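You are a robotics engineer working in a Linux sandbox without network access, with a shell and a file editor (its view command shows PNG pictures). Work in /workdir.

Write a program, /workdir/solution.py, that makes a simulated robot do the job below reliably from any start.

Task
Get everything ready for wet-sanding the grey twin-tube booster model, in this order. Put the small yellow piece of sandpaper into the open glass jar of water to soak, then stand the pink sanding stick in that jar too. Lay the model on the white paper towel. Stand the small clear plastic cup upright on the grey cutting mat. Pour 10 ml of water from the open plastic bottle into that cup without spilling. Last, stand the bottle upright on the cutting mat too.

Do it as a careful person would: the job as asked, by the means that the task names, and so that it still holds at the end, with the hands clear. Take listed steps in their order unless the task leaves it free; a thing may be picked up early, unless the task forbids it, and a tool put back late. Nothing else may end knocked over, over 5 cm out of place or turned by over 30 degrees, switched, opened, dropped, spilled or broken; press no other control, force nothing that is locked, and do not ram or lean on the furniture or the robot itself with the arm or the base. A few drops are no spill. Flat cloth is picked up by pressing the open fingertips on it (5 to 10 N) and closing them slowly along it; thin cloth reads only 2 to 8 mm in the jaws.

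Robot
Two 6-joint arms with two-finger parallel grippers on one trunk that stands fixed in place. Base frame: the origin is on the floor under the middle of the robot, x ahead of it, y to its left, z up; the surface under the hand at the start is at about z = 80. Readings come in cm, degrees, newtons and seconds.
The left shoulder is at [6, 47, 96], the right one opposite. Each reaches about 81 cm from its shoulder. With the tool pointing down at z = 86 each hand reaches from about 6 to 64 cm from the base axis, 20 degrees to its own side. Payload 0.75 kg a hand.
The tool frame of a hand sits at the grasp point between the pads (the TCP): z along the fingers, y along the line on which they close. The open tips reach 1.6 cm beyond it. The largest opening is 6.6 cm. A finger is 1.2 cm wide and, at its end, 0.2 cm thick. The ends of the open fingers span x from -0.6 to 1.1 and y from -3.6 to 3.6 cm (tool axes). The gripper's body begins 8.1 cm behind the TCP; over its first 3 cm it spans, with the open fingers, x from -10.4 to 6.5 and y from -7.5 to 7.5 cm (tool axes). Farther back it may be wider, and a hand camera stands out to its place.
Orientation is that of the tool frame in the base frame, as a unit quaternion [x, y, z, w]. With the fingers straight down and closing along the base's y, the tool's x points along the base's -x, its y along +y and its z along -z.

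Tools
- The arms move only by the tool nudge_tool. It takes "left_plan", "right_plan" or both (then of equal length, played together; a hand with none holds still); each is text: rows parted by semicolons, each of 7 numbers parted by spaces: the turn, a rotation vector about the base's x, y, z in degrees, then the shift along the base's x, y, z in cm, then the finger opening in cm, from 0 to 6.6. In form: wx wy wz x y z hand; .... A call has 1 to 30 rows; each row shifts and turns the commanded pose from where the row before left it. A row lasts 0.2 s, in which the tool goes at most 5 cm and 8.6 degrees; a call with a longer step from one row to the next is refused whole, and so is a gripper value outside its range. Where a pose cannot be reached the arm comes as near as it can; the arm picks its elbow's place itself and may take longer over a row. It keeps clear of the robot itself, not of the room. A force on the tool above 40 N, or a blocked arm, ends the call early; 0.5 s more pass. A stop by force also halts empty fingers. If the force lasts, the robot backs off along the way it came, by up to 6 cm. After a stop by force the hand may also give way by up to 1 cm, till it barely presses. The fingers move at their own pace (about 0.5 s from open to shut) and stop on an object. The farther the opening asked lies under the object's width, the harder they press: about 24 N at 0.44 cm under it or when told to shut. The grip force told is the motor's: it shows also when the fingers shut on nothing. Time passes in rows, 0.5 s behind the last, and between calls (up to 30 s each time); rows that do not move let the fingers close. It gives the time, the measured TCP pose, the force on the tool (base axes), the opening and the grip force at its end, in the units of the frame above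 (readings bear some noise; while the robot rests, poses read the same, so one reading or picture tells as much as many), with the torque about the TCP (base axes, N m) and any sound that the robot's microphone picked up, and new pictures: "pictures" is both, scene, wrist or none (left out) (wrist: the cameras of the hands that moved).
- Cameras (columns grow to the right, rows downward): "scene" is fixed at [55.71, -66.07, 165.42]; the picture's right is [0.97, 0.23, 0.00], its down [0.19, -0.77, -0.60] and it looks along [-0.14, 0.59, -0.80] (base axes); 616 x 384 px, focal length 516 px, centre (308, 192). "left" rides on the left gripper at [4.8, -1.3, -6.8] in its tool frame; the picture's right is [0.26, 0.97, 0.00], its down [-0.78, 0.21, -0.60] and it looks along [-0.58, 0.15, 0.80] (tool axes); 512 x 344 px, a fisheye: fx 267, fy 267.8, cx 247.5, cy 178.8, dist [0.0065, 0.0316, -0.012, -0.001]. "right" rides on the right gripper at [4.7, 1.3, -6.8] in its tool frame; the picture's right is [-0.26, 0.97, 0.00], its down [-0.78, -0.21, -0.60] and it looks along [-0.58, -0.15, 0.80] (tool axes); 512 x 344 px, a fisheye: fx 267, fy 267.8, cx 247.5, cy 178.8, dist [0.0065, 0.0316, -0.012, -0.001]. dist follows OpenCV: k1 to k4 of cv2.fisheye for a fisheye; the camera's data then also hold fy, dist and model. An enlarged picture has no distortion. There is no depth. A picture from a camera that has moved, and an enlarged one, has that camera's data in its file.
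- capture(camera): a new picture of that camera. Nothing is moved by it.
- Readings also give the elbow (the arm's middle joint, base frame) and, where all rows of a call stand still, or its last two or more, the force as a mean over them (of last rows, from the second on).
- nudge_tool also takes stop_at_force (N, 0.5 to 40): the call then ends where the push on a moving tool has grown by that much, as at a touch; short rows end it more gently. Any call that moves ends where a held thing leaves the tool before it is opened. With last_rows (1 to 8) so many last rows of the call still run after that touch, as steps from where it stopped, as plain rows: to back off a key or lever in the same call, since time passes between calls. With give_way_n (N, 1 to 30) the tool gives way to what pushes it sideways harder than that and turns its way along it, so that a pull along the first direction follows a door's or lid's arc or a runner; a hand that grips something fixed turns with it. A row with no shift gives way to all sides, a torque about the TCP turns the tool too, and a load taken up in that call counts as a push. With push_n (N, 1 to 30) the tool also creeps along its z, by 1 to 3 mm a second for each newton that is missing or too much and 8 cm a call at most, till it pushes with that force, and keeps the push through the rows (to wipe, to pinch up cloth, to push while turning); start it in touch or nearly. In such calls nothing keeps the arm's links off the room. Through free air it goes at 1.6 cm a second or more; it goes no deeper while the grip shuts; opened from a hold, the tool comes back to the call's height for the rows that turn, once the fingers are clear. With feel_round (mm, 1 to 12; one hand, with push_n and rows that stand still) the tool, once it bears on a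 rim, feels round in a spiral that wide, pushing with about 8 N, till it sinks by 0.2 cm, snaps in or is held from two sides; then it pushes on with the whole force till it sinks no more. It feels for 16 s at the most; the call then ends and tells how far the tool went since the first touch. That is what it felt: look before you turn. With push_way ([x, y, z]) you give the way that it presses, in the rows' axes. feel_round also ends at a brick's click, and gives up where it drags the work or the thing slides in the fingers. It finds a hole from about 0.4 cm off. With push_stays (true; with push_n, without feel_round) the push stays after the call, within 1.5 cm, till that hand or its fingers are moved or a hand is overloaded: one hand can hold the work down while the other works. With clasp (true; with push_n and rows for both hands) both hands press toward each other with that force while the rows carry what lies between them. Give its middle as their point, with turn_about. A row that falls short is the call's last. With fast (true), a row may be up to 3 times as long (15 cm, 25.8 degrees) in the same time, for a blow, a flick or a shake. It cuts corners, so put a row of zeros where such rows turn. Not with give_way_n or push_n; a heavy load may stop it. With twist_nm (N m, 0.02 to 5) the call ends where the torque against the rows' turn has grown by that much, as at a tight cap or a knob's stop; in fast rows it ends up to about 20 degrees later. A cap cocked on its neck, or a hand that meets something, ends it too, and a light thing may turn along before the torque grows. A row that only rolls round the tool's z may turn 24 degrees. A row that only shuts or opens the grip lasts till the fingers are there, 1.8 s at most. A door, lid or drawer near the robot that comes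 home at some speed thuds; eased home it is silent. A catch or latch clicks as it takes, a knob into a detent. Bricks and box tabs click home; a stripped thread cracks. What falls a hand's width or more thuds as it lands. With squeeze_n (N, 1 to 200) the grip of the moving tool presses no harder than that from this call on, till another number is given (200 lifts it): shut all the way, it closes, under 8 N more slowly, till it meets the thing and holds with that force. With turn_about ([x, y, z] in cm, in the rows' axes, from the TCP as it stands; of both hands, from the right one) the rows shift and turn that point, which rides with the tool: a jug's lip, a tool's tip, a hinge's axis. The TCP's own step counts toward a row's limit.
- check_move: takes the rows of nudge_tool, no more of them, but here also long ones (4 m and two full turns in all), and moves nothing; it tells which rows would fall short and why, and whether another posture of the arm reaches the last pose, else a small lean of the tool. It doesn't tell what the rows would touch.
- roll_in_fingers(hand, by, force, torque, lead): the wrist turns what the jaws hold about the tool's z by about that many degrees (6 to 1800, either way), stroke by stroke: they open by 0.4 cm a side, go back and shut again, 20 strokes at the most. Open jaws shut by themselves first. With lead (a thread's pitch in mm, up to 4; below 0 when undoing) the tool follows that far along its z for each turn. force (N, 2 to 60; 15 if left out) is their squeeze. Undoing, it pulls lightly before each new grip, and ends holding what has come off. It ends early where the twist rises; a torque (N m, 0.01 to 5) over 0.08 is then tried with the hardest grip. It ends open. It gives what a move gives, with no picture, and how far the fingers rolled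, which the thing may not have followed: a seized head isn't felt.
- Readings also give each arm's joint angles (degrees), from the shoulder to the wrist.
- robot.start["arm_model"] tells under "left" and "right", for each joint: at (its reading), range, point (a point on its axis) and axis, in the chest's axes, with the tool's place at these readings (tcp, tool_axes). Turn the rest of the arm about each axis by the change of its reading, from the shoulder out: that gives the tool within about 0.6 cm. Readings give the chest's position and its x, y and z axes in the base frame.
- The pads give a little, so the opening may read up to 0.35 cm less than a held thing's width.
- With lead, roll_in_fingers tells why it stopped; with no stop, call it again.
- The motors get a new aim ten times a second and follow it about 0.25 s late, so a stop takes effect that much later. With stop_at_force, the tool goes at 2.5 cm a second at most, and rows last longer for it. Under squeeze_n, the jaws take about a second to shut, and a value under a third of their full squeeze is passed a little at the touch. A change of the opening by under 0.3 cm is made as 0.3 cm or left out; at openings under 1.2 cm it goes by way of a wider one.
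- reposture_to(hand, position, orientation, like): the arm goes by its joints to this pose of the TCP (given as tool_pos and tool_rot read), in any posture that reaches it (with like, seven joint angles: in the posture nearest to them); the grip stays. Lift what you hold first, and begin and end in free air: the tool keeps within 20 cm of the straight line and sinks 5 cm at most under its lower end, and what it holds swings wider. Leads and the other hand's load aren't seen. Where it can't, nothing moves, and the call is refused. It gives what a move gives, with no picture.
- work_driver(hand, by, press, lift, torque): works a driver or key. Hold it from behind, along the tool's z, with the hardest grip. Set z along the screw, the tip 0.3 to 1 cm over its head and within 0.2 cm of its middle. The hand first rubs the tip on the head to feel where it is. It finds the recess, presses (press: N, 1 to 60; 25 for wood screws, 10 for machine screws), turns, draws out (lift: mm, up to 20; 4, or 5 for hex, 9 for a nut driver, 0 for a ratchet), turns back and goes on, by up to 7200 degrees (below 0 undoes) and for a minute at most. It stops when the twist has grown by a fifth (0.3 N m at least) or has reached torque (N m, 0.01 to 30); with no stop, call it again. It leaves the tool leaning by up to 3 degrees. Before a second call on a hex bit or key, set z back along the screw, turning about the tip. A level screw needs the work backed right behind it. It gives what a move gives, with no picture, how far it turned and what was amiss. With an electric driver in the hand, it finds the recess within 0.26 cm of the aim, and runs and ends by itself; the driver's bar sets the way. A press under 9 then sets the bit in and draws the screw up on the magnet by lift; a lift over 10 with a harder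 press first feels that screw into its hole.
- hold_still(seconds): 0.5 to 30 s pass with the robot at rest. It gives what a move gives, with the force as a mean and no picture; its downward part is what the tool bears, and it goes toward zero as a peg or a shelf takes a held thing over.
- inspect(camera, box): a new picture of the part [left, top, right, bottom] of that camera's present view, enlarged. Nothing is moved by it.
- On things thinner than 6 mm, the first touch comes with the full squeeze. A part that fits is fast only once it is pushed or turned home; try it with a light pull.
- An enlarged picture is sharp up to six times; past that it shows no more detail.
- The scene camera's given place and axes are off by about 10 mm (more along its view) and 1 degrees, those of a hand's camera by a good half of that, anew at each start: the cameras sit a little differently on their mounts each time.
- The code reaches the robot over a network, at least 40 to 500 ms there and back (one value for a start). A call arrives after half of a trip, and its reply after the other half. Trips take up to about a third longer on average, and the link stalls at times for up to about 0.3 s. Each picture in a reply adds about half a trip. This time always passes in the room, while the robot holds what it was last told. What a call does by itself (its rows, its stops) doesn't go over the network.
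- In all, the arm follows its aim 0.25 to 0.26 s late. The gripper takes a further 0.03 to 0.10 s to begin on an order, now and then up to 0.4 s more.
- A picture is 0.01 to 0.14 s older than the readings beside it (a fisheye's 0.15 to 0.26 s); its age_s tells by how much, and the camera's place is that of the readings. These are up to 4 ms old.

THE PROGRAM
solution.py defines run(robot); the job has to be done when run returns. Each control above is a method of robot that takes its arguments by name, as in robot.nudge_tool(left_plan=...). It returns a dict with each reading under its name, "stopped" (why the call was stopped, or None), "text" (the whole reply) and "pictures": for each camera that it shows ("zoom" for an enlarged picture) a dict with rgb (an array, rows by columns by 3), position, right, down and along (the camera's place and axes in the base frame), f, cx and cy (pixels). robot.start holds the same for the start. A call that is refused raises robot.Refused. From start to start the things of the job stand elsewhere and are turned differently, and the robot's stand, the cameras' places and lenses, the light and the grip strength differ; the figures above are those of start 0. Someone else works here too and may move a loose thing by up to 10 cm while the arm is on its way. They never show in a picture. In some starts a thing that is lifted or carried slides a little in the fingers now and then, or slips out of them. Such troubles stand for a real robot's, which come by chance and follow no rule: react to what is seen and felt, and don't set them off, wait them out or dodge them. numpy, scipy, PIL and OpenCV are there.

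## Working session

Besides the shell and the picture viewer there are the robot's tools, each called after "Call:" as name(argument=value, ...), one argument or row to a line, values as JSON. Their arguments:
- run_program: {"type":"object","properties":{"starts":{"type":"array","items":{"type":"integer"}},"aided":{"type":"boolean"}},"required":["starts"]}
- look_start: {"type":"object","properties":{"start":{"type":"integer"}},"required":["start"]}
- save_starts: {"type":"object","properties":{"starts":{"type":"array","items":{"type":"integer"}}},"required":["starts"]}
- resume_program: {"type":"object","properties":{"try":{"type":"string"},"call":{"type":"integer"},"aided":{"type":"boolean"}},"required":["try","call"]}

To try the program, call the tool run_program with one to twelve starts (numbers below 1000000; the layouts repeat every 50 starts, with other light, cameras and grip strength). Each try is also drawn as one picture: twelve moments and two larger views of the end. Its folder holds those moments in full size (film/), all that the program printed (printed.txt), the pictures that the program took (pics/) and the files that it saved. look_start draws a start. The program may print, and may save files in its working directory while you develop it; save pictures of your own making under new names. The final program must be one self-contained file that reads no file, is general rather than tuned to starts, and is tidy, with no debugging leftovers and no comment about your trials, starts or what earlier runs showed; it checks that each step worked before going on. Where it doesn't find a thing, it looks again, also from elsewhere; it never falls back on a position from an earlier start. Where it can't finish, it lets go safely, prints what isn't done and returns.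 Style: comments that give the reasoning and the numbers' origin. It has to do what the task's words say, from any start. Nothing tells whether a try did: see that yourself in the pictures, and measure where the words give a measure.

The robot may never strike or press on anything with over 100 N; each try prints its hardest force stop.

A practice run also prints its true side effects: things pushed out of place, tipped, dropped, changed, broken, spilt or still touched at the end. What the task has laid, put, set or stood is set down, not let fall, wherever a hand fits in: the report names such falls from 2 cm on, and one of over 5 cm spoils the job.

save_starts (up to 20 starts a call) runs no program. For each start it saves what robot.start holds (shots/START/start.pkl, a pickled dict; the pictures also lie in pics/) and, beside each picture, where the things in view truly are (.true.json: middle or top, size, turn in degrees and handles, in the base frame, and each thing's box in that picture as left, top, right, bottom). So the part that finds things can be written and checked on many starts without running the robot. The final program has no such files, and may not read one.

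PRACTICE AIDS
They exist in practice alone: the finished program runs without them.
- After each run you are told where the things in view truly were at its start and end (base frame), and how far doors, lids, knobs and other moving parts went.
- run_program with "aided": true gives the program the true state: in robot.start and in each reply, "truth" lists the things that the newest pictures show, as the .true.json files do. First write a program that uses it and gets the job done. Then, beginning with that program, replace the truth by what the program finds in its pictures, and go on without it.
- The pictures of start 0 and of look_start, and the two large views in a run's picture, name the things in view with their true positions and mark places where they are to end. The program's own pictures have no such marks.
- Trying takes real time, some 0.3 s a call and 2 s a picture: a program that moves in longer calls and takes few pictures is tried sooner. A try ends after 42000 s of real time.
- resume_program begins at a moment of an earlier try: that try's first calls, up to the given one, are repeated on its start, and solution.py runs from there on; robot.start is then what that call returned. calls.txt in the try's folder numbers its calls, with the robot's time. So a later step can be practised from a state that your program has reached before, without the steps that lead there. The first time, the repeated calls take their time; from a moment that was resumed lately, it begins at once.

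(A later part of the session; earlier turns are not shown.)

Call:
run_program(
  starts=[0,1,2,4,5,6,8,10,11,17,27,29],
  aided=true,
)

```text
start 0: the program ran to its end; ended at 443 s after 211 calls; force stops 0; side effects: none; picture: runs/021_start0/film.png
truly, at the start (base frame, cm): curled sandpaper middle [33.5, -16.5, 80.2], its own corners [[33.5, -13.6, 80.0], [30.8, -17.6, 80.0], [33.6, -19.4, 80.0], [36.2, -15.4, 80.0]], 100% lying open; rinse jar middle [34.8, -9.7, 83.7], turned -178.0 degrees; fine sanding stick middle [31.9, 6.3, 80.4], turned -98.0 degrees; twin booster model middle [60.3, -10.3, 81.8], turned -126.0 degrees; paper towel middle [41.0, -37.0, 80.0], its own corners [[32.4, -23.5, 80.3], [34.1, -51.4, 80.1], [49.6, -50.5, 80.0], [47.9, -22.6, 80.3]], 100% lying open; water cup middle [45.5, 7.7, 81.9], turned 168.0 degrees; cutting mat top [67.5, -9.0, 80.2], turned -90.0 degrees; water bottle middle [43.5, -3.9, 88.1], turned 44.0 degrees; unpainted model wing middle [55.0, 22.5, 80.2], turned -95.0 degrees; stirring stick middle [51.5, 32.0, 80.1], turned -87.0 degrees; black clamp handle middle [62.5, 15.5, 80.7], turned to -0.0 degrees (shut 0.0, open 40.0); cutting mat middle [67.2, -14.9, 80.1], turned -90.0 degrees; spring clamp middle [63.7, 16.7, 80.6], turned -52.0 degrees
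truly, at the end (base frame, cm): rinse jar middle [34.8, -9.7, 83.7], turned -179.0 degrees; fine sanding stick middle [33.4, -9.4, 87.1], turned -19.0 degrees; twin booster model middle [41.1, -36.5, 81.7], turned -86.0 degrees; paper towel middle [41.0, -37.0, 80.0], its own corners [[32.4, -23.5, 80.4], [34.1, -51.4, 80.1], [49.6, -50.5, 80.0], [47.9, -22.6, 80.3]], 100% lying open; water cup middle [45.5, 7.7, 81.9], turned 168.0 degrees; cutting mat top [67.5, -9.0, 80.2], turned -90.0 degrees; water bottle middle [43.5, -3.9, 88.1], turned 44.0 degrees
truly, parts that move: black clamp handle turns from 0 (shut) to 40 (open) degrees: -0 at the start, -0 to -0 on the way, -0 at the end; shaker switch turns from -13 (shut) to 13 (open) degrees: -13 at the start, -13 to -13 on the way, -13 at the end; shaker jar holder turns from -50 (shut) to 50 (open) degrees: 0 at the start, 0 to 0 on the way, 0 at the end
calibrated on 5 + 6 pictures, to 0.25 px
done: sandpaper into the jar
done: sanding stick into the jar
done: model onto the towel
trying again, as no hand can get at the cup
trying again, as no hand can get at the cup
trying again, as no hand can get at the cup
trying again, as no hand can get at the cup
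giving up, as 4 tries with the cup failed
not done: cup onto the mat; 10 ml into the cup, bottle onto the mat

start 1: the program ran to its end; ended at 618 s after 345 calls; force stops 0; side effects: none; picture: runs/021_start1/film.png
truly, at the start (base frame, cm): curled sandpaper middle [33.5, -21.5, 80.2], its own corners [[33.5, -18.6, 80.0], [30.8, -22.6, 80.0], [33.6, -24.4, 80.0], [36.2, -20.4, 80.0]], 100% lying open; rinse jar middle [44.6, -23.8, 83.7], turned -1.0 degrees; fine sanding stick middle [27.1, 0.3, 80.4], turned -149.0 degrees; twin booster model middle [60.3, -15.3, 81.8], turned -126.0 degrees; paper towel middle [41.0, -42.0, 80.0], its own corners [[32.4, -28.5, 80.3], [34.1, -56.4, 80.1], [49.6, -55.5, 80.0], [47.9, -27.6, 80.3]], 100% lying open; water cup middle [39.1, -4.8, 81.9], turned -44.0 degrees; cutting mat top [67.5, -14.0, 80.2], turned -90.0 degrees; water bottle middle [34.8, 11.2, 88.1], turned -74.0 degrees; unpainted model wing middle [55.0, 17.5, 80.2], turned -95.0 degrees; stirring stick middle [51.5, 27.0, 80.1], turned -87.0 degrees; black clamp handle middle [62.5, 10.5, 80.7], turned to -0.0 degrees (shut 0.0, open 40.0); cutting mat middle [67.2, -19.9, 80.1], turned -90.0 degrees; spring clamp middle [63.7, 11.7, 80.6], turned -52.0 degrees; display base middle [58.0, -52.5, 81.0], turned -90.0 degrees
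truly, at the end (base frame, cm): curled sandpaper middle [44.4, -23.9, 80.7], its own corners [[45.2, -21.2, 80.5], [42.0, -24.6, 80.5], [43.3, -26.0, 80.7], [47.1, -23.7, 80.4]], 82% lying open; rinse jar middle [44.4, -23.8, 83.7], turned -1.0 degrees; fine sanding stick middle [45.6, -25.1, 87.5], turned -50.0 degrees; twin booster model middle [41.2, -42.6, 81.7], turned -87.0 degrees; paper towel middle [41.0, -42.0, 80.0], its own corners [[32.4, -28.5, 80.3], [34.1, -56.4, 80.1], [49.6, -55.5, 80.0], [47.9, -27.6, 80.3]], 100% lying open; water cup middle [53.8, -12.0, 82.1], turned -16.0 degrees; cutting mat top [67.5, -14.0, 80.2], turned -90.0 degrees; water bottle middle [57.8, -5.0, 88.3], turned -103.0 degrees; paint shaker plug middle [35.0, 60.3, 88.0], turned 0.0 degrees
truly, parts that move: black clamp handle turns from 0 (shut) to 40 (open) degrees: -0 at the start, -0 to -0 on the way, -0 at the end; shaker switch turns from -13 (shut) to 13 (open) degrees: -13 at the start, -13 to -13 on the way, -13 at the end; booth fan switch turns from -13 (shut) to 13 (open) degrees: -13 at the start, -13 to -13 on the way, -13 at the end
calibrated on 5 + 6 pictures, to 0.24 px
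done: sandpaper into the jar
done: sanding stick into the jar
done: model onto the towel
done: cup onto the mat
poured 10.0 ml
done: 10 ml into the cup, bottle onto the mat

start 2: the program ran to its end; ended at 612 s after 319 calls; force stops 0; side effects: none; picture: runs/021_start2/film.png
truly, at the start (base frame, cm): curled sandpaper middle [33.5, -16.5, 80.2], its own corners [[33.5, -13.6, 80.0], [30.8, -17.6, 80.0], [33.6, -19.4, 80.0], [36.2, -15.4, 80.0]], 100% lying open; rinse jar middle [44.2, -3.1, 83.7], turned -81.0 degrees; fine sanding stick middle [23.2, -12.9, 80.4], turned 67.0 degrees; twin booster model middle [60.3, -10.3, 81.8], turned -126.0 degrees; paper towel middle [41.0, -37.0, 80.0], its own corners [[32.4, -23.5, 80.3], [34.1, -51.4, 80.1], [49.6, -50.5, 80.0], [47.9, -22.6, 80.3]], 100% lying open; water cup middle [34.4, 3.0, 81.9], turned 83.0 degrees; cutting mat top [67.5, -9.0, 80.2], turned -90.0 degrees; water bottle middle [45.5, 12.6, 88.1], turned -7.0 degrees; unpainted model wing middle [55.0, 22.5, 80.2], turned -95.0 degrees; display base middle [58.0, -47.5, 81.0], turned -90.0 degrees; cutting mat middle [67.2, -14.9, 80.1], turned -90.0 degrees; stirring stick middle [51.5, 32.0, 80.1], turned -87.0 degrees; black clamp handle middle [62.5, 15.5, 80.7], turned to -0.0 degrees (shut 0.0, open 40.0); spring clamp middle [63.7, 16.7, 80.6], turned -52.0 degrees
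truly, at the end (base frame, cm): curled sandpaper middle [43.4, -1.9, 84.0], its own corners [[41.6, -3.7, 84.5], [44.1, -1.2, 81.8], [44.1, -0.5, 82.6], [42.2, -0.9, 85.9]], 43% lying open; rinse jar middle [44.2, -3.1, 83.7], turned -81.0 degrees; fine sanding stick middle [42.8, -3.1, 86.9], turned 172.0 degrees; twin booster model middle [41.2, -36.9, 81.7], turned -84.0 degrees; paper towel middle [41.0, -37.0, 80.0], its own corners [[32.4, -23.6, 80.4], [34.2, -51.5, 80.1], [49.6, -50.5, 80.0], [47.9, -22.6, 80.3]], 100% lying open; water cup middle [55.7, -8.2, 82.1], turned 131.0 degrees; cutting mat top [67.5, -9.0, 80.2], turned -90.0 degrees; water bottle middle [62.4, -12.8, 88.3], turned -34.0 degrees
truly, parts that move: black clamp handle turns from 0 (shut) to 40 (open) degrees: -0 at the start, -0 to -0 on the way, -0 at the end; shaker jar holder turns from -50 (shut) to 50 (open) degrees: 0 at the start, 0 to 0 on the way, 0 at the end; shaker switch turns from -13 (shut) to 13 (open) degrees: -13 at the start, -13 to -13 on the way, -13 at the end; booth fan switch turns from -13 (shut) to 13 (open) degrees: -13 at the start, -13 to -13 on the way, -13 at the end; booth light switch turns from -13 (shut) to 13 (open) degrees: -13 at the start, -13 to -13 on the way, -13 at the end
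calibrated on 5 + 6 pictures, to 0.30 px
done: sandpaper into the jar
done: sanding stick into the jar
done: model onto the towel
done: cup onto the mat
trying again, as the right arm has no free way
poured 10.0 ml
done: 10 ml into the cup, bottle onto the mat

start 4: the program ran to its end; ended at 478 s after 311 calls; force stops 0; side effects: none; picture: runs/021_start4/film.png
truly, at the start (base frame, cm): curled sandpaper middle [33.5, -21.5, 80.2], its own corners [[33.5, -18.6, 80.0], [30.8, -22.6, 80.0], [33.6, -24.4, 80.0], [36.2, -20.4, 80.0]], 100% lying open; rinse jar middle [45.2, -13.5, 83.7], turned 122.0 degrees; fine sanding stick middle [31.6, 1.5, 80.4], turned -96.0 degrees; twin booster model middle [60.3, -15.3, 81.8], turned -126.0 degrees; paper towel middle [41.0, -42.0, 80.0], its own corners [[32.4, -28.5, 80.3], [34.1, -56.4, 80.1], [49.6, -55.5, 80.0], [47.9, -27.6, 80.3]], 100% lying open; water cup middle [43.3, 0.7, 81.9], turned -147.0 degrees; cutting mat top [67.5, -14.0, 80.2], turned -90.0 degrees; water bottle middle [43.8, 12.4, 88.1], turned 161.0 degrees; unpainted model wing middle [55.0, 17.5, 80.2], turned -95.0 degrees; stirring stick middle [51.5, 27.0, 80.1], turned -87.0 degrees; black clamp handle middle [62.5, 10.5, 80.7], turned to -0.0 degrees (shut 0.0, open 40.0); spring clamp middle [63.7, 11.7, 80.6], turned -52.0 degrees
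truly, at the end (base frame, cm): curled sandpaper middle [45.6, -13.6, 81.8], its own corners [[47.8, -13.2, 80.5], [43.7, -12.1, 81.7], [43.4, -14.1, 81.9], [47.0, -15.5, 82.5]], 73% lying open; rinse jar middle [45.2, -13.5, 83.7], turned 122.0 degrees; fine sanding stick middle [43.4, -12.5, 87.9], turned 147.0 degrees; twin booster model middle [41.1, -41.7, 81.7], turned -87.0 degrees; paper towel middle [41.0, -42.0, 80.0], its own corners [[32.4, -28.5, 80.4], [34.1, -56.4, 80.1], [49.6, -55.5, 80.0], [47.9, -27.6, 80.3]], 100% lying open; water cup middle [55.4, -6.9, 82.1], turned -94.0 degrees; cutting mat top [67.5, -14.0, 80.2], turned -90.0 degrees; water bottle middle [55.7, -13.7, 88.3], turned 113.0 degrees; paint shaker plug middle [35.0, 60.3, 88.0], turned 0.0 degrees
truly, parts that move: black clamp handle turns from 0 (shut) to 40 (open) degrees: -0 at the start, -0 to -0 on the way, -0 at the end; shaker jar holder turns from -50 (shut) to 50 (open) degrees: 0 at the start, 0 to 0 on the way, 0 at the end; shaker switch turns from -13 (shut) to 13 (open) degrees: -13 at the start, -13 to -13 on the way, -13 at the end; booth fan switch turns from -13 (shut) to 13 (open) degrees: -13 at the start, -13 to -13 on the way, -13 at the end
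calibrated on 5 + 6 pictures, to 0.28 px
done: sandpaper into the jar
done: sanding stick into the jar
done: model onto the towel
the bottle is 10.5 cm from where it was taken to be
done: cup onto the mat
the bottle is 10.5 cm from where it was taken to be
poured 10.0 ml
done: 10 ml into the cup, bottle onto the mat

start 5: the program ran to its end; ended at 370 s after 245 calls; force stops 0; side effects: none; picture: runs/021_start5/film.png
truly, at the start (base frame, cm): curled sandpaper middle [33.5, -16.5, 80.2], its own corners [[33.5, -13.6, 80.0], [30.8, -17.6, 80.0], [33.6, -19.4, 80.0], [36.2, -15.4, 80.0]], 100% lying open; rinse jar middle [43.2, -17.6, 83.7], turned -145.0 degrees; fine sanding stick middle [27.5, 7.4, 80.4], turned 102.0 degrees; twin booster model middle [60.3, -10.3, 81.8], turned -126.0 degrees; paper towel middle [41.0, -37.0, 80.0], its own corners [[32.4, -23.5, 80.3], [34.1, -51.4, 80.1], [49.6, -50.5, 80.0], [47.9, -22.6, 80.3]], 100% lying open; water cup middle [41.8, -2.7, 81.9], turned 63.0 degrees; cutting mat top [67.5, -9.0, 80.2], turned -90.0 degrees; water bottle middle [46.5, 19.4, 88.1], turned -85.0 degrees; unpainted model wing middle [55.0, 22.5, 80.2], turned -95.0 degrees; stirring stick middle [51.5, 32.0, 80.1], turned -87.0 degrees; black clamp handle middle [62.5, 15.5, 80.7], turned to -0.0 degrees (shut 0.0, open 40.0); cutting mat middle [67.2, -14.9, 80.1], turned -90.0 degrees
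truly, at the end (base frame, cm): curled sandpaper middle [43.5, -17.1, 81.0], its own corners [[42.3, -19.5, 80.4], [45.9, -16.5, 80.6], [45.2, -15.7, 80.5], [41.0, -16.7, 81.5]], 82% lying open; rinse jar middle [43.4, -17.5, 83.7], turned -144.0 degrees; fine sanding stick middle [44.2, -19.6, 88.1], turned 109.0 degrees; twin booster model middle [40.7, -37.4, 81.7], turned -88.0 degrees; paper towel middle [40.9, -37.0, 80.0], its own corners [[32.4, -23.5, 80.4], [33.9, -51.4, 80.1], [49.4, -50.6, 80.0], [47.9, -22.7, 80.3]], 100% lying open; water cup middle [54.1, 3.1, 82.1], turned 112.0 degrees; cutting mat top [67.5, -9.0, 80.2], turned -90.0 degrees; water bottle middle [55.8, -5.3, 88.3], turned -141.0 degrees
truly, parts that move: black clamp handle turns from 0 (shut) to 40 (open) degrees: -0 at the start, -0 to -0 on the way, -0 at the end; shaker jar holder turns from -50 (shut) to 50 (open) degrees: 0 at the start, 0 to 0 on the way, 0 at the end; shaker switch turns from -13 (shut) to 13 (open) degrees: -13 at the start, -13 to -13 on the way, -13 at the end
calibrated on 6 + 6 pictures, to 0.32 px
done: sandpaper into the jar
done: sanding stick into the jar
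done: model onto the towel
done: cup onto the mat
poured 10.0 ml
done: 10 ml into the cup, bottle onto the mat

start 6: the program ran to its end; ended at 557 s after 375 calls; force stops 0; side effects: none; picture: runs/021_start6/film.png
truly, at the start (base frame, cm): curled sandpaper middle [33.5, -21.5, 80.2], its own corners [[33.5, -18.6, 80.0], [30.8, -22.6, 80.0], [33.6, -24.4, 80.0], [36.2, -20.4, 80.0]], 100% lying open; rinse jar middle [42.5, -20.3, 83.7], turned 56.0 degrees; fine sanding stick middle [25.7, -10.1, 80.4], turned 147.0 degrees; twin booster model middle [60.3, -15.3, 81.8], turned -126.0 degrees; paper towel middle [41.0, -42.0, 80.0], its own corners [[32.4, -28.5, 80.3], [34.1, -56.4, 80.1], [49.6, -55.5, 80.0], [47.9, -27.6, 80.3]], 100% lying open; water cup middle [45.5, 7.7, 81.9], turned 172.0 degrees; cutting mat top [67.5, -14.0, 80.2], turned -90.0 degrees; water bottle middle [41.9, -4.6, 88.1], turned -100.0 degrees; unpainted model wing middle [55.0, 17.5, 80.2], turned -95.0 degrees; stirring stick middle [51.5, 27.0, 80.1], turned -87.0 degrees; black clamp handle middle [62.5, 10.5, 80.7], turned to -0.0 degrees (shut 0.0, open 40.0); spring clamp middle [63.7, 11.7, 80.6], turned -52.0 degrees
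truly, at the end (base frame, cm): curled sandpaper middle [42.5, -20.4, 80.9], its own corners [[43.4, -17.8, 80.4], [40.1, -21.2, 80.7], [41.6, -22.7, 81.0], [45.2, -20.1, 80.4]], 81% lying open; rinse jar middle [42.5, -20.3, 83.7], turned 56.0 degrees; fine sanding stick middle [43.5, -21.5, 87.1], turned 129.0 degrees; twin booster model middle [41.1, -42.2, 81.7], turned 94.0 degrees; paper towel middle [41.0, -42.0, 80.0], its own corners [[32.4, -28.5, 80.3], [34.1, -56.4, 80.1], [49.6, -55.5, 80.0], [47.9, -27.6, 80.3]], 100% lying open; water cup middle [54.1, -1.8, 82.1], turned -139.0 degrees; cutting mat top [67.5, -14.0, 80.2], turned -90.0 degrees; water bottle middle [61.7, -0.2, 88.3], turned -73.0 degrees; paint shaker plug middle [35.0, 60.3, 88.0], turned 0.0 degrees
truly, parts that move: black clamp handle turns from 0 (shut) to 40 (open) degrees: -0 at the start, -0 to -0 on the way, -0 at the end; shaker jar holder turns from -50 (shut) to 50 (open) degrees: 0 at the start, 0 to 0 on the way, 0 at the end; shaker switch turns from -13 (shut) to 13 (open) degrees: -13 at the start, -13 to -13 on the way, -13 at the end; booth fan switch turns from -13 (shut) to 13 (open) degrees: -13 at the start, -13 to -13 on the way, -13 at the end
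calibrated on 5 + 6 pictures, to 0.29 px
done: sandpaper into the jar
done: sanding stick into the jar
trying again, as the right arm was stopped: stopped in row 9 (right hand): the held thing left the tool; the commanded pose is now the measured one
the model is 3.6 cm from where it was taken to be
trying again, as the right arm was stopped: stopped in row 6 (right hand): the held thing left the tool; the commanded pose is now the measured one
the model is 1.6 cm from where it was taken to be
done: model onto the towel
done: cup onto the mat
poured 10.0 ml
trying again, as the bottle cannot be brought to its place as it is held
the bottle is 1.2 cm from where it was taken to be
done: 10 ml into the cup, bottle onto the mat

start 8: the program ran to its end; ended at 553 s after 275 calls; force stops 0; side effects: none; picture: runs/021_start8/film.png
truly, at the start (base frame, cm): curled sandpaper middle [33.5, -16.5, 80.2], its own corners [[33.5, -13.6, 80.0], [30.8, -17.6, 80.0], [33.6, -19.4, 80.0], [36.2, -15.4, 80.0]], 100% lying open; rinse jar middle [44.8, -13.3, 83.7], turned 166.0 degrees; fine sanding stick middle [30.0, 8.1, 80.4], turned -3.0 degrees; twin booster model middle [60.3, -10.3, 81.8], turned -126.0 degrees; paper towel middle [41.0, -37.0, 80.0], its own corners [[32.4, -23.5, 80.3], [34.1, -51.4, 80.1], [49.6, -50.5, 80.0], [47.9, -22.6, 80.3]], 100% lying open; water cup middle [35.9, -1.0, 81.9], turned 145.0 degrees; cutting mat top [67.5, -9.0, 80.2], turned -90.0 degrees; water bottle middle [45.1, 12.8, 88.1], turned -149.0 degrees; unpainted model wing middle [55.0, 22.5, 80.2], turned -95.0 degrees; black clamp handle middle [62.5, 15.5, 80.7], turned to -0.0 degrees (shut 0.0, open 40.0); stirring stick middle [51.5,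 32.0, 80.1], turned -87.0 degrees; cutting mat middle [67.2, -14.9, 80.1], turned -90.0 degrees; spring clamp middle [63.7, 16.7, 80.6], turned -52.0 degrees
truly, at the end (base frame, cm): curled sandpaper middle [44.8, -13.4, 80.8], its own corners [[46.0, -10.8, 80.7], [42.4, -13.9, 80.4], [43.5, -15.4, 80.6], [47.5, -13.4, 80.4]], 77% lying open; rinse jar middle [45.0, -13.3, 83.7], turned 165.0 degrees; fine sanding stick middle [46.1, -14.4, 87.2], turned 135.0 degrees; twin booster model middle [41.0, -36.8, 81.7], turned -88.0 degrees; paper towel middle [40.8, -37.0, 80.0], its own corners [[32.4, -23.5, 80.4], [33.7, -51.4, 80.1], [49.2, -50.6, 80.0], [47.8, -22.7, 80.3]], 100% lying open; water cup middle [53.9, 4.7, 82.1], turned 134.0 degrees; cutting mat top [67.5, -9.0, 80.2], turned -90.0 degrees; water bottle middle [57.5, -3.4, 88.3], turned 171.0 degrees
truly, parts that move: black clamp handle turns from 0 (shut) to 40 (open) degrees: -0 at the start, -0 to -0 on the way, -0 at the end; shaker switch turns from -13 (shut) to 13 (open) degrees: -13 at the start, -13 to -13 on the way, -13 at the end; shaker jar holder turns from -50 (shut) to 50 (open) degrees: 0 at the start, 0 to 0 on the way, 0 at the end; booth fan switch turns from -13 (shut) to 13 (open) degrees: -13 at the start, -13 to -13 on the way, -13 at the end
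calibrated on 5 + 6 pictures, to 0.28 px
done: sandpaper into the jar
done: sanding stick into the jar
done: model onto the towel
done: cup onto the mat
poured 10.0 ml
done: 10 ml into the cup, bottle onto the mat

start 10: the program ran to its end; ended at 459 s after 260 calls; force stops 0; side effects: none; picture: runs/021_start10/film.png
truly, at the start (base frame, cm): curled sandpaper middle [33.5, -16.5, 80.2], its own corners [[33.5, -13.6, 80.0], [30.8, -17.6, 80.0], [33.6, -19.4, 80.0], [36.2, -15.4, 80.0]], 100% lying open; rinse jar middle [32.3, -8.5, 83.7], turned 51.0 degrees; fine sanding stick middle [26.0, 5.7, 80.4], turned -94.0 degrees; twin booster model middle [60.3, -10.4, 81.8], turned -126.0 degrees; paper towel middle [41.0, -37.0, 80.0], its own corners [[32.4, -23.6, 80.3], [34.1, -51.4, 80.1], [49.6, -50.5, 80.0], [47.9, -22.6, 80.3]], 100% lying open; water cup middle [39.6, 1.7, 81.9], turned 14.0 degrees; cutting mat top [67.5, -9.0, 80.2], turned -90.0 degrees; water bottle middle [41.2, 22.2, 88.1], turned -13.0 degrees; unpainted model wing middle [55.0, 22.5, 80.2], turned -95.0 degrees; cutting mat middle [67.2, -14.9, 80.1], turned -90.0 degrees
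truly, at the end (base frame, cm): curled sandpaper middle [32.1, -8.3, 81.0], its own corners [[32.8, -10.8, 80.4], [33.7, -6.2, 80.5], [31.5, -6.1, 80.5], [30.4, -9.8, 82.4]], 86% lying open; rinse jar middle [32.4, -8.4, 83.7], turned 51.0 degrees; fine sanding stick middle [33.0, -10.5, 87.9], turned 105.0 degrees; twin booster model middle [41.4, -36.8, 81.7], turned -85.0 degrees; paper towel middle [41.1, -37.0, 80.0], its own corners [[32.4, -23.6, 80.4], [34.4, -51.5, 80.1], [49.9, -50.4, 80.0], [47.9, -22.6, 80.3]], 100% lying open; water cup middle [53.9, 4.7, 82.1], turned 64.0 degrees; cutting mat top [67.5, -9.0, 80.2], turned -90.0 degrees; water bottle middle [53.8, -3.2, 88.3], turned -63.0 degrees
truly, parts that move: black clamp handle turns from 0 (shut) to 40 (open) degrees: -0 at the start, -0 to -0 on the way, -0 at the end; shaker jar holder turns from -50 (shut) to 50 (open) degrees: 0 at the start, 0 to 0 on the way, 0 at the end; booth fan switch turns from -13 (shut) to 13 (open) degrees: -13 at the start, -13 to -13 on the way, -13 at the end; booth light switch turns from -13 (shut) to 13 (open) degrees: -13 at the start, -13 to -13 on the way, -13 at the end; shaker switch turns from -13 (shut) to 13 (open) degrees: -13 at the start, -13 to -13 on the way, -13 at the end
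calibrated on 6 + 6 pictures, to 0.34 px
done: sandpaper into the jar
done: sanding stick into the jar
done: model onto the towel
done: cup onto the mat
poured 10.0 ml
the bottle is 1.8 cm from where it was taken to be
done: 10 ml into the cup, bottle onto the mat

start 11: the program ran to its end; ended at 408 s after 269 calls; force stops 0; side effects: none; picture: runs/021_start11/film.png
truly, at the start (base frame, cm): curled sandpaper middle [33.5, -21.5, 80.2], its own corners [[33.5, -18.6, 80.0], [30.8, -22.6, 80.0], [33.6, -24.4, 80.0], [36.2, -20.4, 80.0]], 100% lying open; rinse jar middle [42.1, -20.3, 83.7], turned 118.0 degrees; fine sanding stick middle [25.3, -9.7, 80.4], turned 89.0 degrees; twin booster model middle [60.3, -15.4, 81.8], turned -126.0 degrees; paper towel middle [41.0, -42.0, 80.0], its own corners [[32.4, -28.6, 80.3], [34.1, -56.4, 80.1], [49.6, -55.5, 80.0], [47.9, -27.6, 80.3]], 100% lying open; water cup middle [33.7, -11.9, 81.9], turned 149.0 degrees; cutting mat top [67.5, -14.0, 80.2], turned -90.0 degrees; water bottle middle [38.4, -2.6, 88.1], turned -105.0 degrees; unpainted model wing middle [55.0, 17.5, 80.2], turned -95.0 degrees; black clamp handle middle [62.5, 10.5, 80.7], turned to -0.0 degrees (shut 0.0, open 40.0); stirring stick middle [51.5, 27.0, 80.1], turned -87.0 degrees
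truly, at the end (base frame, cm): rinse jar middle [42.1, -20.2, 83.7], turned 118.0 degrees; fine sanding stick middle [43.1, -21.9, 87.7], turned 123.0 degrees; twin booster model middle [41.0, -41.8, 81.7], turned -86.0 degrees; paper towel middle [41.0, -42.0, 80.0], its own corners [[32.4, -28.6, 80.4], [34.1, -56.4, 80.1], [49.6, -55.5, 80.0], [47.9, -27.6, 80.3]], 100% lying open; water cup middle [55.7, -6.8, 82.1], turned -173.0 degrees; cutting mat top [67.5, -14.0, 80.2], turned -90.0 degrees; water bottle middle [59.0, -15.8, 88.3], turned -95.0 degrees; paint shaker plug middle [35.0, 60.3, 88.0], turned 0.0 degrees
truly, parts that move: black clamp handle turns from 0 (shut) to 40 (open) degrees: -0 at the start, -0 to -0 on the way, -0 at the end; shaker jar holder turns from -50 (shut) to 50 (open) degrees: 0 at the start, 0 to 0 on the way, 0 at the end; shaker switch turns from -13 (shut) to 13 (open) degrees: -13 at the start, -13 to -13 on the way, -13 at the end
calibrated on 5 + 6 pictures, to 0.25 px
done: sandpaper into the jar
done: sanding stick into the jar
done: model onto the towel
done: cup onto the mat
poured 10.0 ml
done: 10 ml into the cup, bottle onto the mat

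start 17: the program ran to its end; ended at 477 s after 237 calls; force stops 0; side effects: none; picture: runs/021_start17/film.png
truly, at the start (base frame, cm): curled sandpaper middle [33.5, -16.5, 80.2], its own corners [[33.5, -13.6, 80.0], [30.8, -17.6, 80.0], [33.6, -19.4, 80.0], [36.2, -15.4, 80.0]], 100% lying open; rinse jar middle [37.4, 2.9, 83.7], turned -74.0 degrees; fine sanding stick middle [33.5, -10.6, 80.4], turned -11.0 degrees; twin booster model middle [60.3, -10.3, 81.8], turned -126.0 degrees; paper towel middle [41.0, -37.0, 80.0], its own corners [[32.4, -23.5, 80.3], [34.1, -51.4, 80.1], [49.6, -50.5, 80.0], [47.9, -22.6, 80.3]], 100% lying open; water cup middle [45.9, 3.8, 81.9], turned 18.0 degrees; cutting mat top [67.5, -9.0, 80.2], turned -90.0 degrees; water bottle middle [41.7, 19.8, 88.1], turned 27.0 degrees; unpainted model wing middle [55.0, 22.5, 80.2], turned -95.0 degrees; stirring stick middle [51.5, 32.0, 80.1], turned -87.0 degrees; black clamp handle middle [62.5, 15.5, 80.7], turned to -0.0 degrees (shut 0.0, open 40.0); cutting mat middle [67.2, -14.9, 80.1], turned -90.0 degrees; spring clamp middle [63.7, 16.7, 80.6], turned -52.0 degrees
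truly, at the end (base frame, cm): curled sandpaper middle [36.5, -14.1, 80.4], its own corners [[37.9, -12.4, 80.0], [33.9, -14.5, 80.4], [35.7, -16.6, 80.0], [38.6, -12.9, 80.1]], 71% lying open; rinse jar middle [37.4, 2.9, 83.7], turned -74.0 degrees; fine sanding stick middle [33.5, -10.5, 80.4], turned -11.0 degrees; twin booster model middle [60.3, -10.3, 81.8], turned -126.0 degrees; paper towel middle [41.0, -37.0, 80.0], its own corners [[32.4, -23.5, 80.3], [34.1, -51.4, 80.1], [49.6, -50.5, 80.0], [47.9, -22.6, 80.3]], 100% lying open; water cup middle [45.9, 3.8, 81.9], turned 18.0 degrees; cutting mat top [67.5, -9.0, 80.2], turned -90.0 degrees; water bottle middle [41.7, 19.8, 88.1], turned 27.0 degrees
truly, parts that move: black clamp handle turns from 0 (shut) to 40 (open) degrees: -0 at the start, -0 to -0 on the way, -0 at the end; shaker switch turns from -13 (shut) to 13 (open) degrees: -13 at the start, -13 to -13 on the way, -13 at the end
calibrated on 5 + 6 pictures, to 0.30 px
trying again, as the jar is not to be seen where it was
trying again, as the jar is not to be seen where it was
trying again, as the sandpaper is not in the fingers, which read 0.00 cm
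trying again, as the sandpaper is not in the fingers, which read 0.00 cm
giving up, as 4 tries with the sandpaper failed
not done: sandpaper into the jar; sanding stick into the jar; model onto the towel; cup onto the mat; 10 ml into the cup, bottle onto the mat

start 27: the program ran to its end; ended at 581 s after 313 calls; force stops 0; side effects: none; picture: runs/021_start27/film.png
truly, at the start (base frame, cm): curled sandpaper middle [33.5, -16.5, 80.2], its own corners [[33.5, -13.6, 80.0], [30.8, -17.6, 80.0], [33.6, -19.4, 80.0], [36.2, -15.4, 80.0]], 100% lying open; rinse jar middle [45.6, -5.7, 83.7], turned 94.0 degrees; fine sanding stick middle [24.9, 11.4, 80.4], turned 82.0 degrees; twin booster model middle [60.3, -10.4, 81.8], turned -126.0 degrees; paper towel middle [41.0, -37.0, 80.0], its own corners [[32.4, -23.6, 80.3], [34.1, -51.4, 80.1], [49.6, -50.5, 80.0], [47.9, -22.6, 80.3]], 100% lying open; water cup middle [31.8, -6.1, 81.9], turned 84.0 degrees; cutting mat top [67.5, -9.0, 80.2], turned -90.0 degrees; water bottle middle [38.5, 3.2, 88.1], turned -128.0 degrees; unpainted model wing middle [55.0, 22.5, 80.2], turned -95.0 degrees; black clamp handle middle [62.5, 15.5, 80.7], turned to -0.0 degrees (shut 0.0, open 40.0); cutting mat middle [67.2, -14.9, 80.1], turned -90.0 degrees; stirring stick middle [51.5, 32.0, 80.1], turned -87.0 degrees; display base middle [58.0, -47.5, 81.0], turned -90.0 degrees
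truly, at the end (base frame, cm): curled sandpaper middle [44.7, -5.6, 81.6], its own corners [[44.1, -8.1, 81.3], [46.3, -4.3, 80.4], [45.4, -3.8, 80.7], [42.3, -5.8, 82.3]], 66% lying open; rinse jar middle [45.4, -5.9, 83.7], turned 95.0 degrees; fine sanding stick middle [46.0, -3.8, 87.9], turned -106.0 degrees; twin booster model middle [41.1, -36.5, 81.7], turned -84.0 degrees; paper towel middle [41.2, -37.0, 80.0], its own corners [[32.6, -23.6, 80.3], [34.4, -51.5, 80.1], [49.9, -50.5, 80.0], [48.0, -22.6, 80.3]], 100% lying open; water cup middle [53.7, 4.5, 82.1], turned 48.0 degrees; cutting mat top [67.5, -9.0, 80.2], turned -90.0 degrees; water bottle middle [62.1, 4.7, 88.3], turned -56.0 degrees
truly, parts that move: black clamp handle turns from 0 (shut) to 40 (open) degrees: -0 at the start, -0 to -0 on the way, -0 at the end; shaker switch turns from -13 (shut) to 13 (open) degrees: -13 at the start, -13 to -13 on the way, -13 at the end; shaker jar holder turns from -50 (shut) to 50 (open) degrees: 0 at the start, 0 to 0 on the way, 0 at the end; booth fan switch turns from -13 (shut) to 13 (open) degrees: -13 at the start, -13 to -13 on the way, -13 at the end; booth light switch turns from -13 (shut) to 13 (open) degrees: -13 at the start, -13 to -13 on the way, -13 at the end
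calibrated on 6 + 6 pictures, to 0.28 px
done: sandpaper into the jar
done: sanding stick into the jar
done: model onto the towel
done: cup onto the mat
trying again, as the bottle has slid too far down in the fingers
the bottle is 1.7 cm from where it was taken to be
poured 10.0 ml
done: 10 ml into the cup, bottle onto the mat

start 29: the program crashed; ended at 754 s after 487 calls; force stops 0; side effects: water cup is still touched; picture: runs/021_start29/film.png
truly, at the start (base frame, cm): curled sandpaper middle [38.5, -21.5, 80.2], its own corners [[38.5, -18.6, 80.0], [35.8, -22.6, 80.0], [38.6, -24.4, 80.0], [41.2, -20.4, 80.0]], 100% lying open; rinse jar middle [46.0, -23.5, 83.7], turned -160.0 degrees; fine sanding stick middle [34.4, -14.7, 80.4], turned 15.0 degrees; twin booster model middle [65.3, -15.4, 81.8], turned -126.0 degrees; paper towel middle [46.0, -42.0, 80.0], its own corners [[37.4, -28.6, 80.3], [39.1, -56.4, 80.1], [54.6, -55.5, 80.0], [52.9, -27.6, 80.3]], 100% lying open; water cup middle [44.1, -4.6, 81.9], turned -40.0 degrees; cutting mat top [72.5, -14.0, 80.2], turned -90.0 degrees; water bottle middle [41.9, 18.5, 88.1], turned 99.0 degrees; unpainted model wing middle [60.0, 17.5, 80.2], turned -95.0 degrees; stirring stick middle [56.5, 27.0, 80.1], turned -87.0 degrees
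truly, at the end (base frame, cm): curled sandpaper middle [45.8, -23.7, 80.7], its own corners [[46.5, -21.0, 80.4], [43.4, -24.5, 80.4], [44.6, -25.8, 80.9], [48.5, -23.4, 80.4]], 87% lying open; rinse jar middle [45.9, -23.6, 83.7], turned -160.0 degrees; fine sanding stick middle [47.3, -24.5, 87.3], turned 144.0 degrees; twin booster model middle [45.9, -42.0, 81.7], turned -87.0 degrees; paper towel middle [46.4, -41.8, 80.1], its own corners [[39.0, -28.1, 80.5], [40.1, -55.8, 80.1], [54.6, -55.4, 80.0], [53.0, -27.5, 80.4]], 97% lying open; water cup middle [59.5, -9.7, 90.1], turned -31.0 degrees; cutting mat top [72.5, -14.0, 80.2], turned -90.0 degrees; water bottle middle [41.9, 18.5, 88.1], turned 99.0 degrees; cutting mat middle [72.2, -19.9, 80.1], turned -90.0 degrees; black clamp handle middle [67.5, 10.5, 80.7], turned to -0.0 degrees (shut 0.0, open 40.0); primer jar lid middle [82.8, -1.4, 85.3], turned -73.0 degrees; spring clamp middle [68.7, 11.7, 80.6], turned -52.0 degrees; primer jar middle [82.8, -1.4, 83.0], turned -73.0 degrees; unpainted model wing middle [60.0, 17.5, 80.2], turned -95.0 degrees; bottle cap middle [79.1, 10.2, 80.5], turned -90.0 degrees; paint jar lid middle [90.9, 8.8, 83.7], turned 114.0 degrees
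truly, parts that move: shaker switch turns from -13 (shut) to 13 (open) degrees: -13 at the start, -13 to -13 on the way, -13 at the end; black clamp handle turns from 0 (shut) to 40 (open) degrees: -0 at the start, -0 to -0 on the way, -0 at the end; shaker jar holder turns from -50 (shut) to 50 (open) degrees: 0 at the start, 0 to 0 on the way, 0 at the end; booth fan switch turns from -13 (shut) to 13 (open) degrees: -13 at the start, -13 to -13 on the way, -13 at the end
 File "/workdir/dev/core.py", line 1809, in set_down
    arm.settle(pose.shifted(UP) @ arm.hold)
    ~~~~~~~~~~^^^^^^^^^^^^^^^^^^^^^^^^^^^^^
  File "/workdir/dev/core.py", line 582, in settle
    self.line(goal)
    ~~~~~~~~~^^^^^^
  File "/workdir/dev/core.py", line 574, in line
    raise Trouble(f"the {self.side} arm cannot go straight on from here")
core.Trouble: the right arm cannot go straight on from here

During handling of the above exception, another exception occurred:

Traceback (most recent call last):
  File "/workdir/dev/core.py", line 1937, in run
    job.attempt(*step)
    ~~~~~~~~~~~^^^^^^^
  File "/workdir/dev/harness.py", line 52, in attempt
    save(job,robot); robot.note('step',name=kind.name,mat=job.bench.mat.p); Job._attempt(job,kind,*a)
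                                                                            ~~~~~~~~~~~~^^^^^^^^^^^^^
  File "/workdir/dev/core.py", line 1919, in attempt
    self.recover()
    ~~~~~~~~~~~~^^
  File "/workdir/dev/core.py", line 1833, in recover
    self.set_down(arm, lambda *_: (self.origin.pose, 1))
    ~~~~~~~~~~~~~^^^^^^^^^^^^^^^^^^^^^^^^^^^^^^^^^^^^^^^
  File "/workdir/dev/core.py", line 1808, in set_down
    arm.line(pose.shifted(UP) @ arm.hold, 0.4)
    ~~~~~~~~^^^^^^^^^^^^^^^^^^^^^^^^^^^^^^^^^^
  File "/workdir/dev/core.py", line 574, in line
    raise Trouble(f"the {self.side} arm cannot go straight on from here")
core.Trouble: the right arm cannot go straight on from here

During handling of the above exception, another exception occurred:

Traceback (most recent call last):
  File "solution.py", line 4, in run
    harness.dry(); core.run(harness.spy(robot))
                   ~~~~~~~~^^^^^^^^^^^^^^^^^^^^
  File "/workdir/dev/core.py", line 1943, in run
    job.recover()
    ~~~~~~~~~~~^^
  File "/workdir/dev/core.py", line 1833, in recover
    self.set_down(arm, lambda *_: (self.origin.pose, 1))
    ~~~~~~~~~~~~~^^^^^^^^^^^^^^^^^^^^^^^^^^^^^^^^^^^^^^^
  File "/workdir/dev/core.py", line 1808, in set_down
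    arm.line(pose.shifted(UP) @ arm.hold, 0.4)
    ~~~~~~~~^^^^^^^^^^^^^^^^^^^^^^^^^^^^^^^^^^
  File "/workdir/dev/core.py", line 574, in line
    raise Trouble(f"the {self.side} arm cannot go straight on from here")
core.Trouble: the right arm cannot go straight on from here
```

```bash
cd /workdir/runs; tail -n1 021_start*/log.txt | grep -v '^$' | head -0; for s in 0 1 2 4 5 6 8 10 11 17 27 29; do grep -E '^[0-9]+ ' 021_start$s/log.txt | tail -1 | cut -d' ' -f1-4; done | tr '\n' ';'; echo; echo ---17; grep -E '#|>>' 021_start17/log.txt | sed -n '8,50p' | cut -c1-200
```

```text
211 442.9 real 854;345 617.6 real 8006;319 611.8 real 1269;311 478.1 real 1649;245 370.4 real 1483;375 557.1 real 1082;275 552.6 real 1132;260 458.4 real 1024;269 407.6 real 850;237 476.5 real 806;313 581.1 real 1219;487 753.7 real 1374;
---17
    # survey name=model moved=[ 59.88 -10.04  80.2 ]56/0.70
    # survey name=sanding stick moved=[ 33.15 -10.52  80.  ]-11/0.72
    # survey name=sandpaper moved=[ 33.37 -16.22  80.  ]-122/0.80
    # survey name=paper towel moved=[ 40.82 -36.63  80.  ]94/0.59
    # step name=sandpaper mat=[ 66.86 -14.37  80.23]
    # track name=bottle thing=[41.07 20.27 80.  ] stayed=[41.07 20.27 80.  ]/0.00 moved=[29.07  8.27 80.  ]/0.00
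    # track name=jar thing=[36.95  3.36 80.  ] stayed=[36.96  3.28 80.  ]/0.38 moved=[36.96  3.28 80.  ]/0.38
    # track name=sandpaper thing=[ 33.37 -16.22  80.  ]-122 stayed=[ 33.22 -16.22  80.  ]-122/1.10 moved=[ 33.22 -16.22  80.  ]-123/1.10
    # own name=sandpaper thing=[ 33.22 -16.22  80.  ]-122 stayed=[ 33.19 -16.22  80.  ]-122/0.86
    # track name=bottle thing=[41.07 20.27 80.  ] stayed=[41.07 20.27 80.  ]/0.00 moved=[29.07  8.27 80.  ]/0.00
    # track name=jar thing=[36.95  3.36 80.  ] stayed=[36.42  3.73 80.  ]/0.22 moved=[36.58 -1.34 80.  ]/0.28
    # track name=sandpaper thing=[ 33.19 -16.22  80.  ]-122 stayed=[ 33.26 -16.3   80.  ]-122/1.09 moved=[ 33.22 -16.3   80.  ]-123/1.09
    # own name=sandpaper thing=[ 33.26 -16.3   80.  ]-122 stayed=[ 33.16 -16.37  80.  ]-122/0.86
    # track name=bottle thing=[41.07 20.27 80.  ] stayed=[41.07 20.27 80.  ]/0.00 moved=[29.07  8.27 80.  ]/0.00
    # track name=jar thing=[36.95  3.36 80.  ] stayed=[36.88  2.98 80.  ]/0.18 moved=[33.9   2.25 80.  ]/0.26
    # track name=sandpaper thing=[ 33.16 -16.37  80.  ]-122 stayed=[ 33.23 -16.3   80.  ]-122/1.07 moved=[ 33.23 -16.3   80.  ]-122/1.07
    # own name=sandpaper thing=[ 33.23 -16.3   80.  ]-122 stayed=[ 33.15 -16.38  80.  ]-122/0.85
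    # at name=sandpaper miss=[0.01 0.05 0.14] thing=[ 33.15 -16.38  80.  ]-122
    # width name=sandpaper width=0.33 side=right
    # width name=sandpaper width=0.13 side=right
    # width name=sandpaper width=0.13 side=right
    # track name=bottle thing=[41.07 20.27 80.  ] stayed=[41.07 20.27 80.  ]/0.00 moved=[33.8  10.98 80.  ]/0.11
    # track name=jar thing=[36.95  3.36 80.  ] stayed=[36.95  3.28 80.  ]/0.42 moved=[36.95  3.28 80.  ]/0.41
    # own name=jar thing=[36.95  3.36 80.  ] stayed=[36.95  3.36 80.  ]/0.00
  >> trying again, as the jar is not to be seen where it was
    # width name=sandpaper width=0.13 side=right
    # track name=bottle thing=[41.07 20.27 80.  ] stayed=[41.07 20.27 80.  ]/0.00 moved=[29.07  8.27 80.  ]/0.00
    # track name=jar thing=[36.95  3.36 80.  ] stayed=[36.21  2.67 80.  ]/0.24 moved=[34.75 -8.87 80.  ]/0.29
    # down name=sandpaper miss=[0.05 0.03 0.03]
    # track name=jar thing=[36.95  3.36 80.  ] stayed=[37.1   3.21 80.  ]/0.70 moved=[37.08  3.21 80.  ]/0.70
    # paper thing=[37.1   3.21 80.  ] share=0.00
    # track name=jar thing=[37.1   3.21 80.  ] stayed=[36.87  3.13 80.  ]/0.61 moved=[36.9   3.16 80.  ]/0.61
    # paper thing=[36.87  3.13 80.  ] share=0.00
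    # survey name=sandpaper moved=[ 32.38 -16.3   80.  ]-141/0.76
    # track name=bottle thing=[41.07 20.27 80.  ] stayed=[41.07 20.27 80.  ]/0.00 moved=[29.07  8.27 80.  ]/0.00
    # track name=jar thing=[36.87  3.13 80.  ] stayed=[36.95  3.22 80.  ]/0.38 moved=[36.95  3.22 80.  ]/0.39
    # track name=sandpaper thing=[ 32.38 -16.3   80.  ]-141 stayed=[ 32.83 -16.52  80.  ]-124/0.68 moved=[ 32.86 -16.52  80.  ]-123/0.69
    # own name=sandpaper thing=[ 32.83 -16.52  80.  ]-124 stayed=[ 32.88 -16.4   80.  ]-124/0.45
    # track name=bottle thing=[41.07 20.27 80.  ] stayed=[41.07 20.27 80.  ]/0.00 moved=[29.07  8.27 80.  ]/0.00
    # track name=jar thing=[36.87  3.13 80.  ] stayed=[36.95  3.36 80.  ]/0.15 moved=[36.35 -2.02 80.  ]/0.32
    # track name=sandpaper thing=[ 32.88 -16.4   80.  ]-124 stayed=[ 32.8  -16.55  80.  ]-122/0.78 moved=[ 32.44 -16.25  80.  ]-141/0.77
    # own name=sandpaper thing=[ 32.8  -16.55  80.  ]-122 stayed=[ 32.76 -16.5   80.  ]-125/0.64
    # track name=bottle thing=[41.07 20.27 80.  ] stayed=[41.07 20.27 80.  ]/0.00 moved=[29.07  8.27 80.  ]/0.00
```

```bash
cd /workdir/dev; python3 nv.py 021_17 "name=='jar' and tag in ('track','own') and 55<call<110" 5 380
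```

```text
11
```

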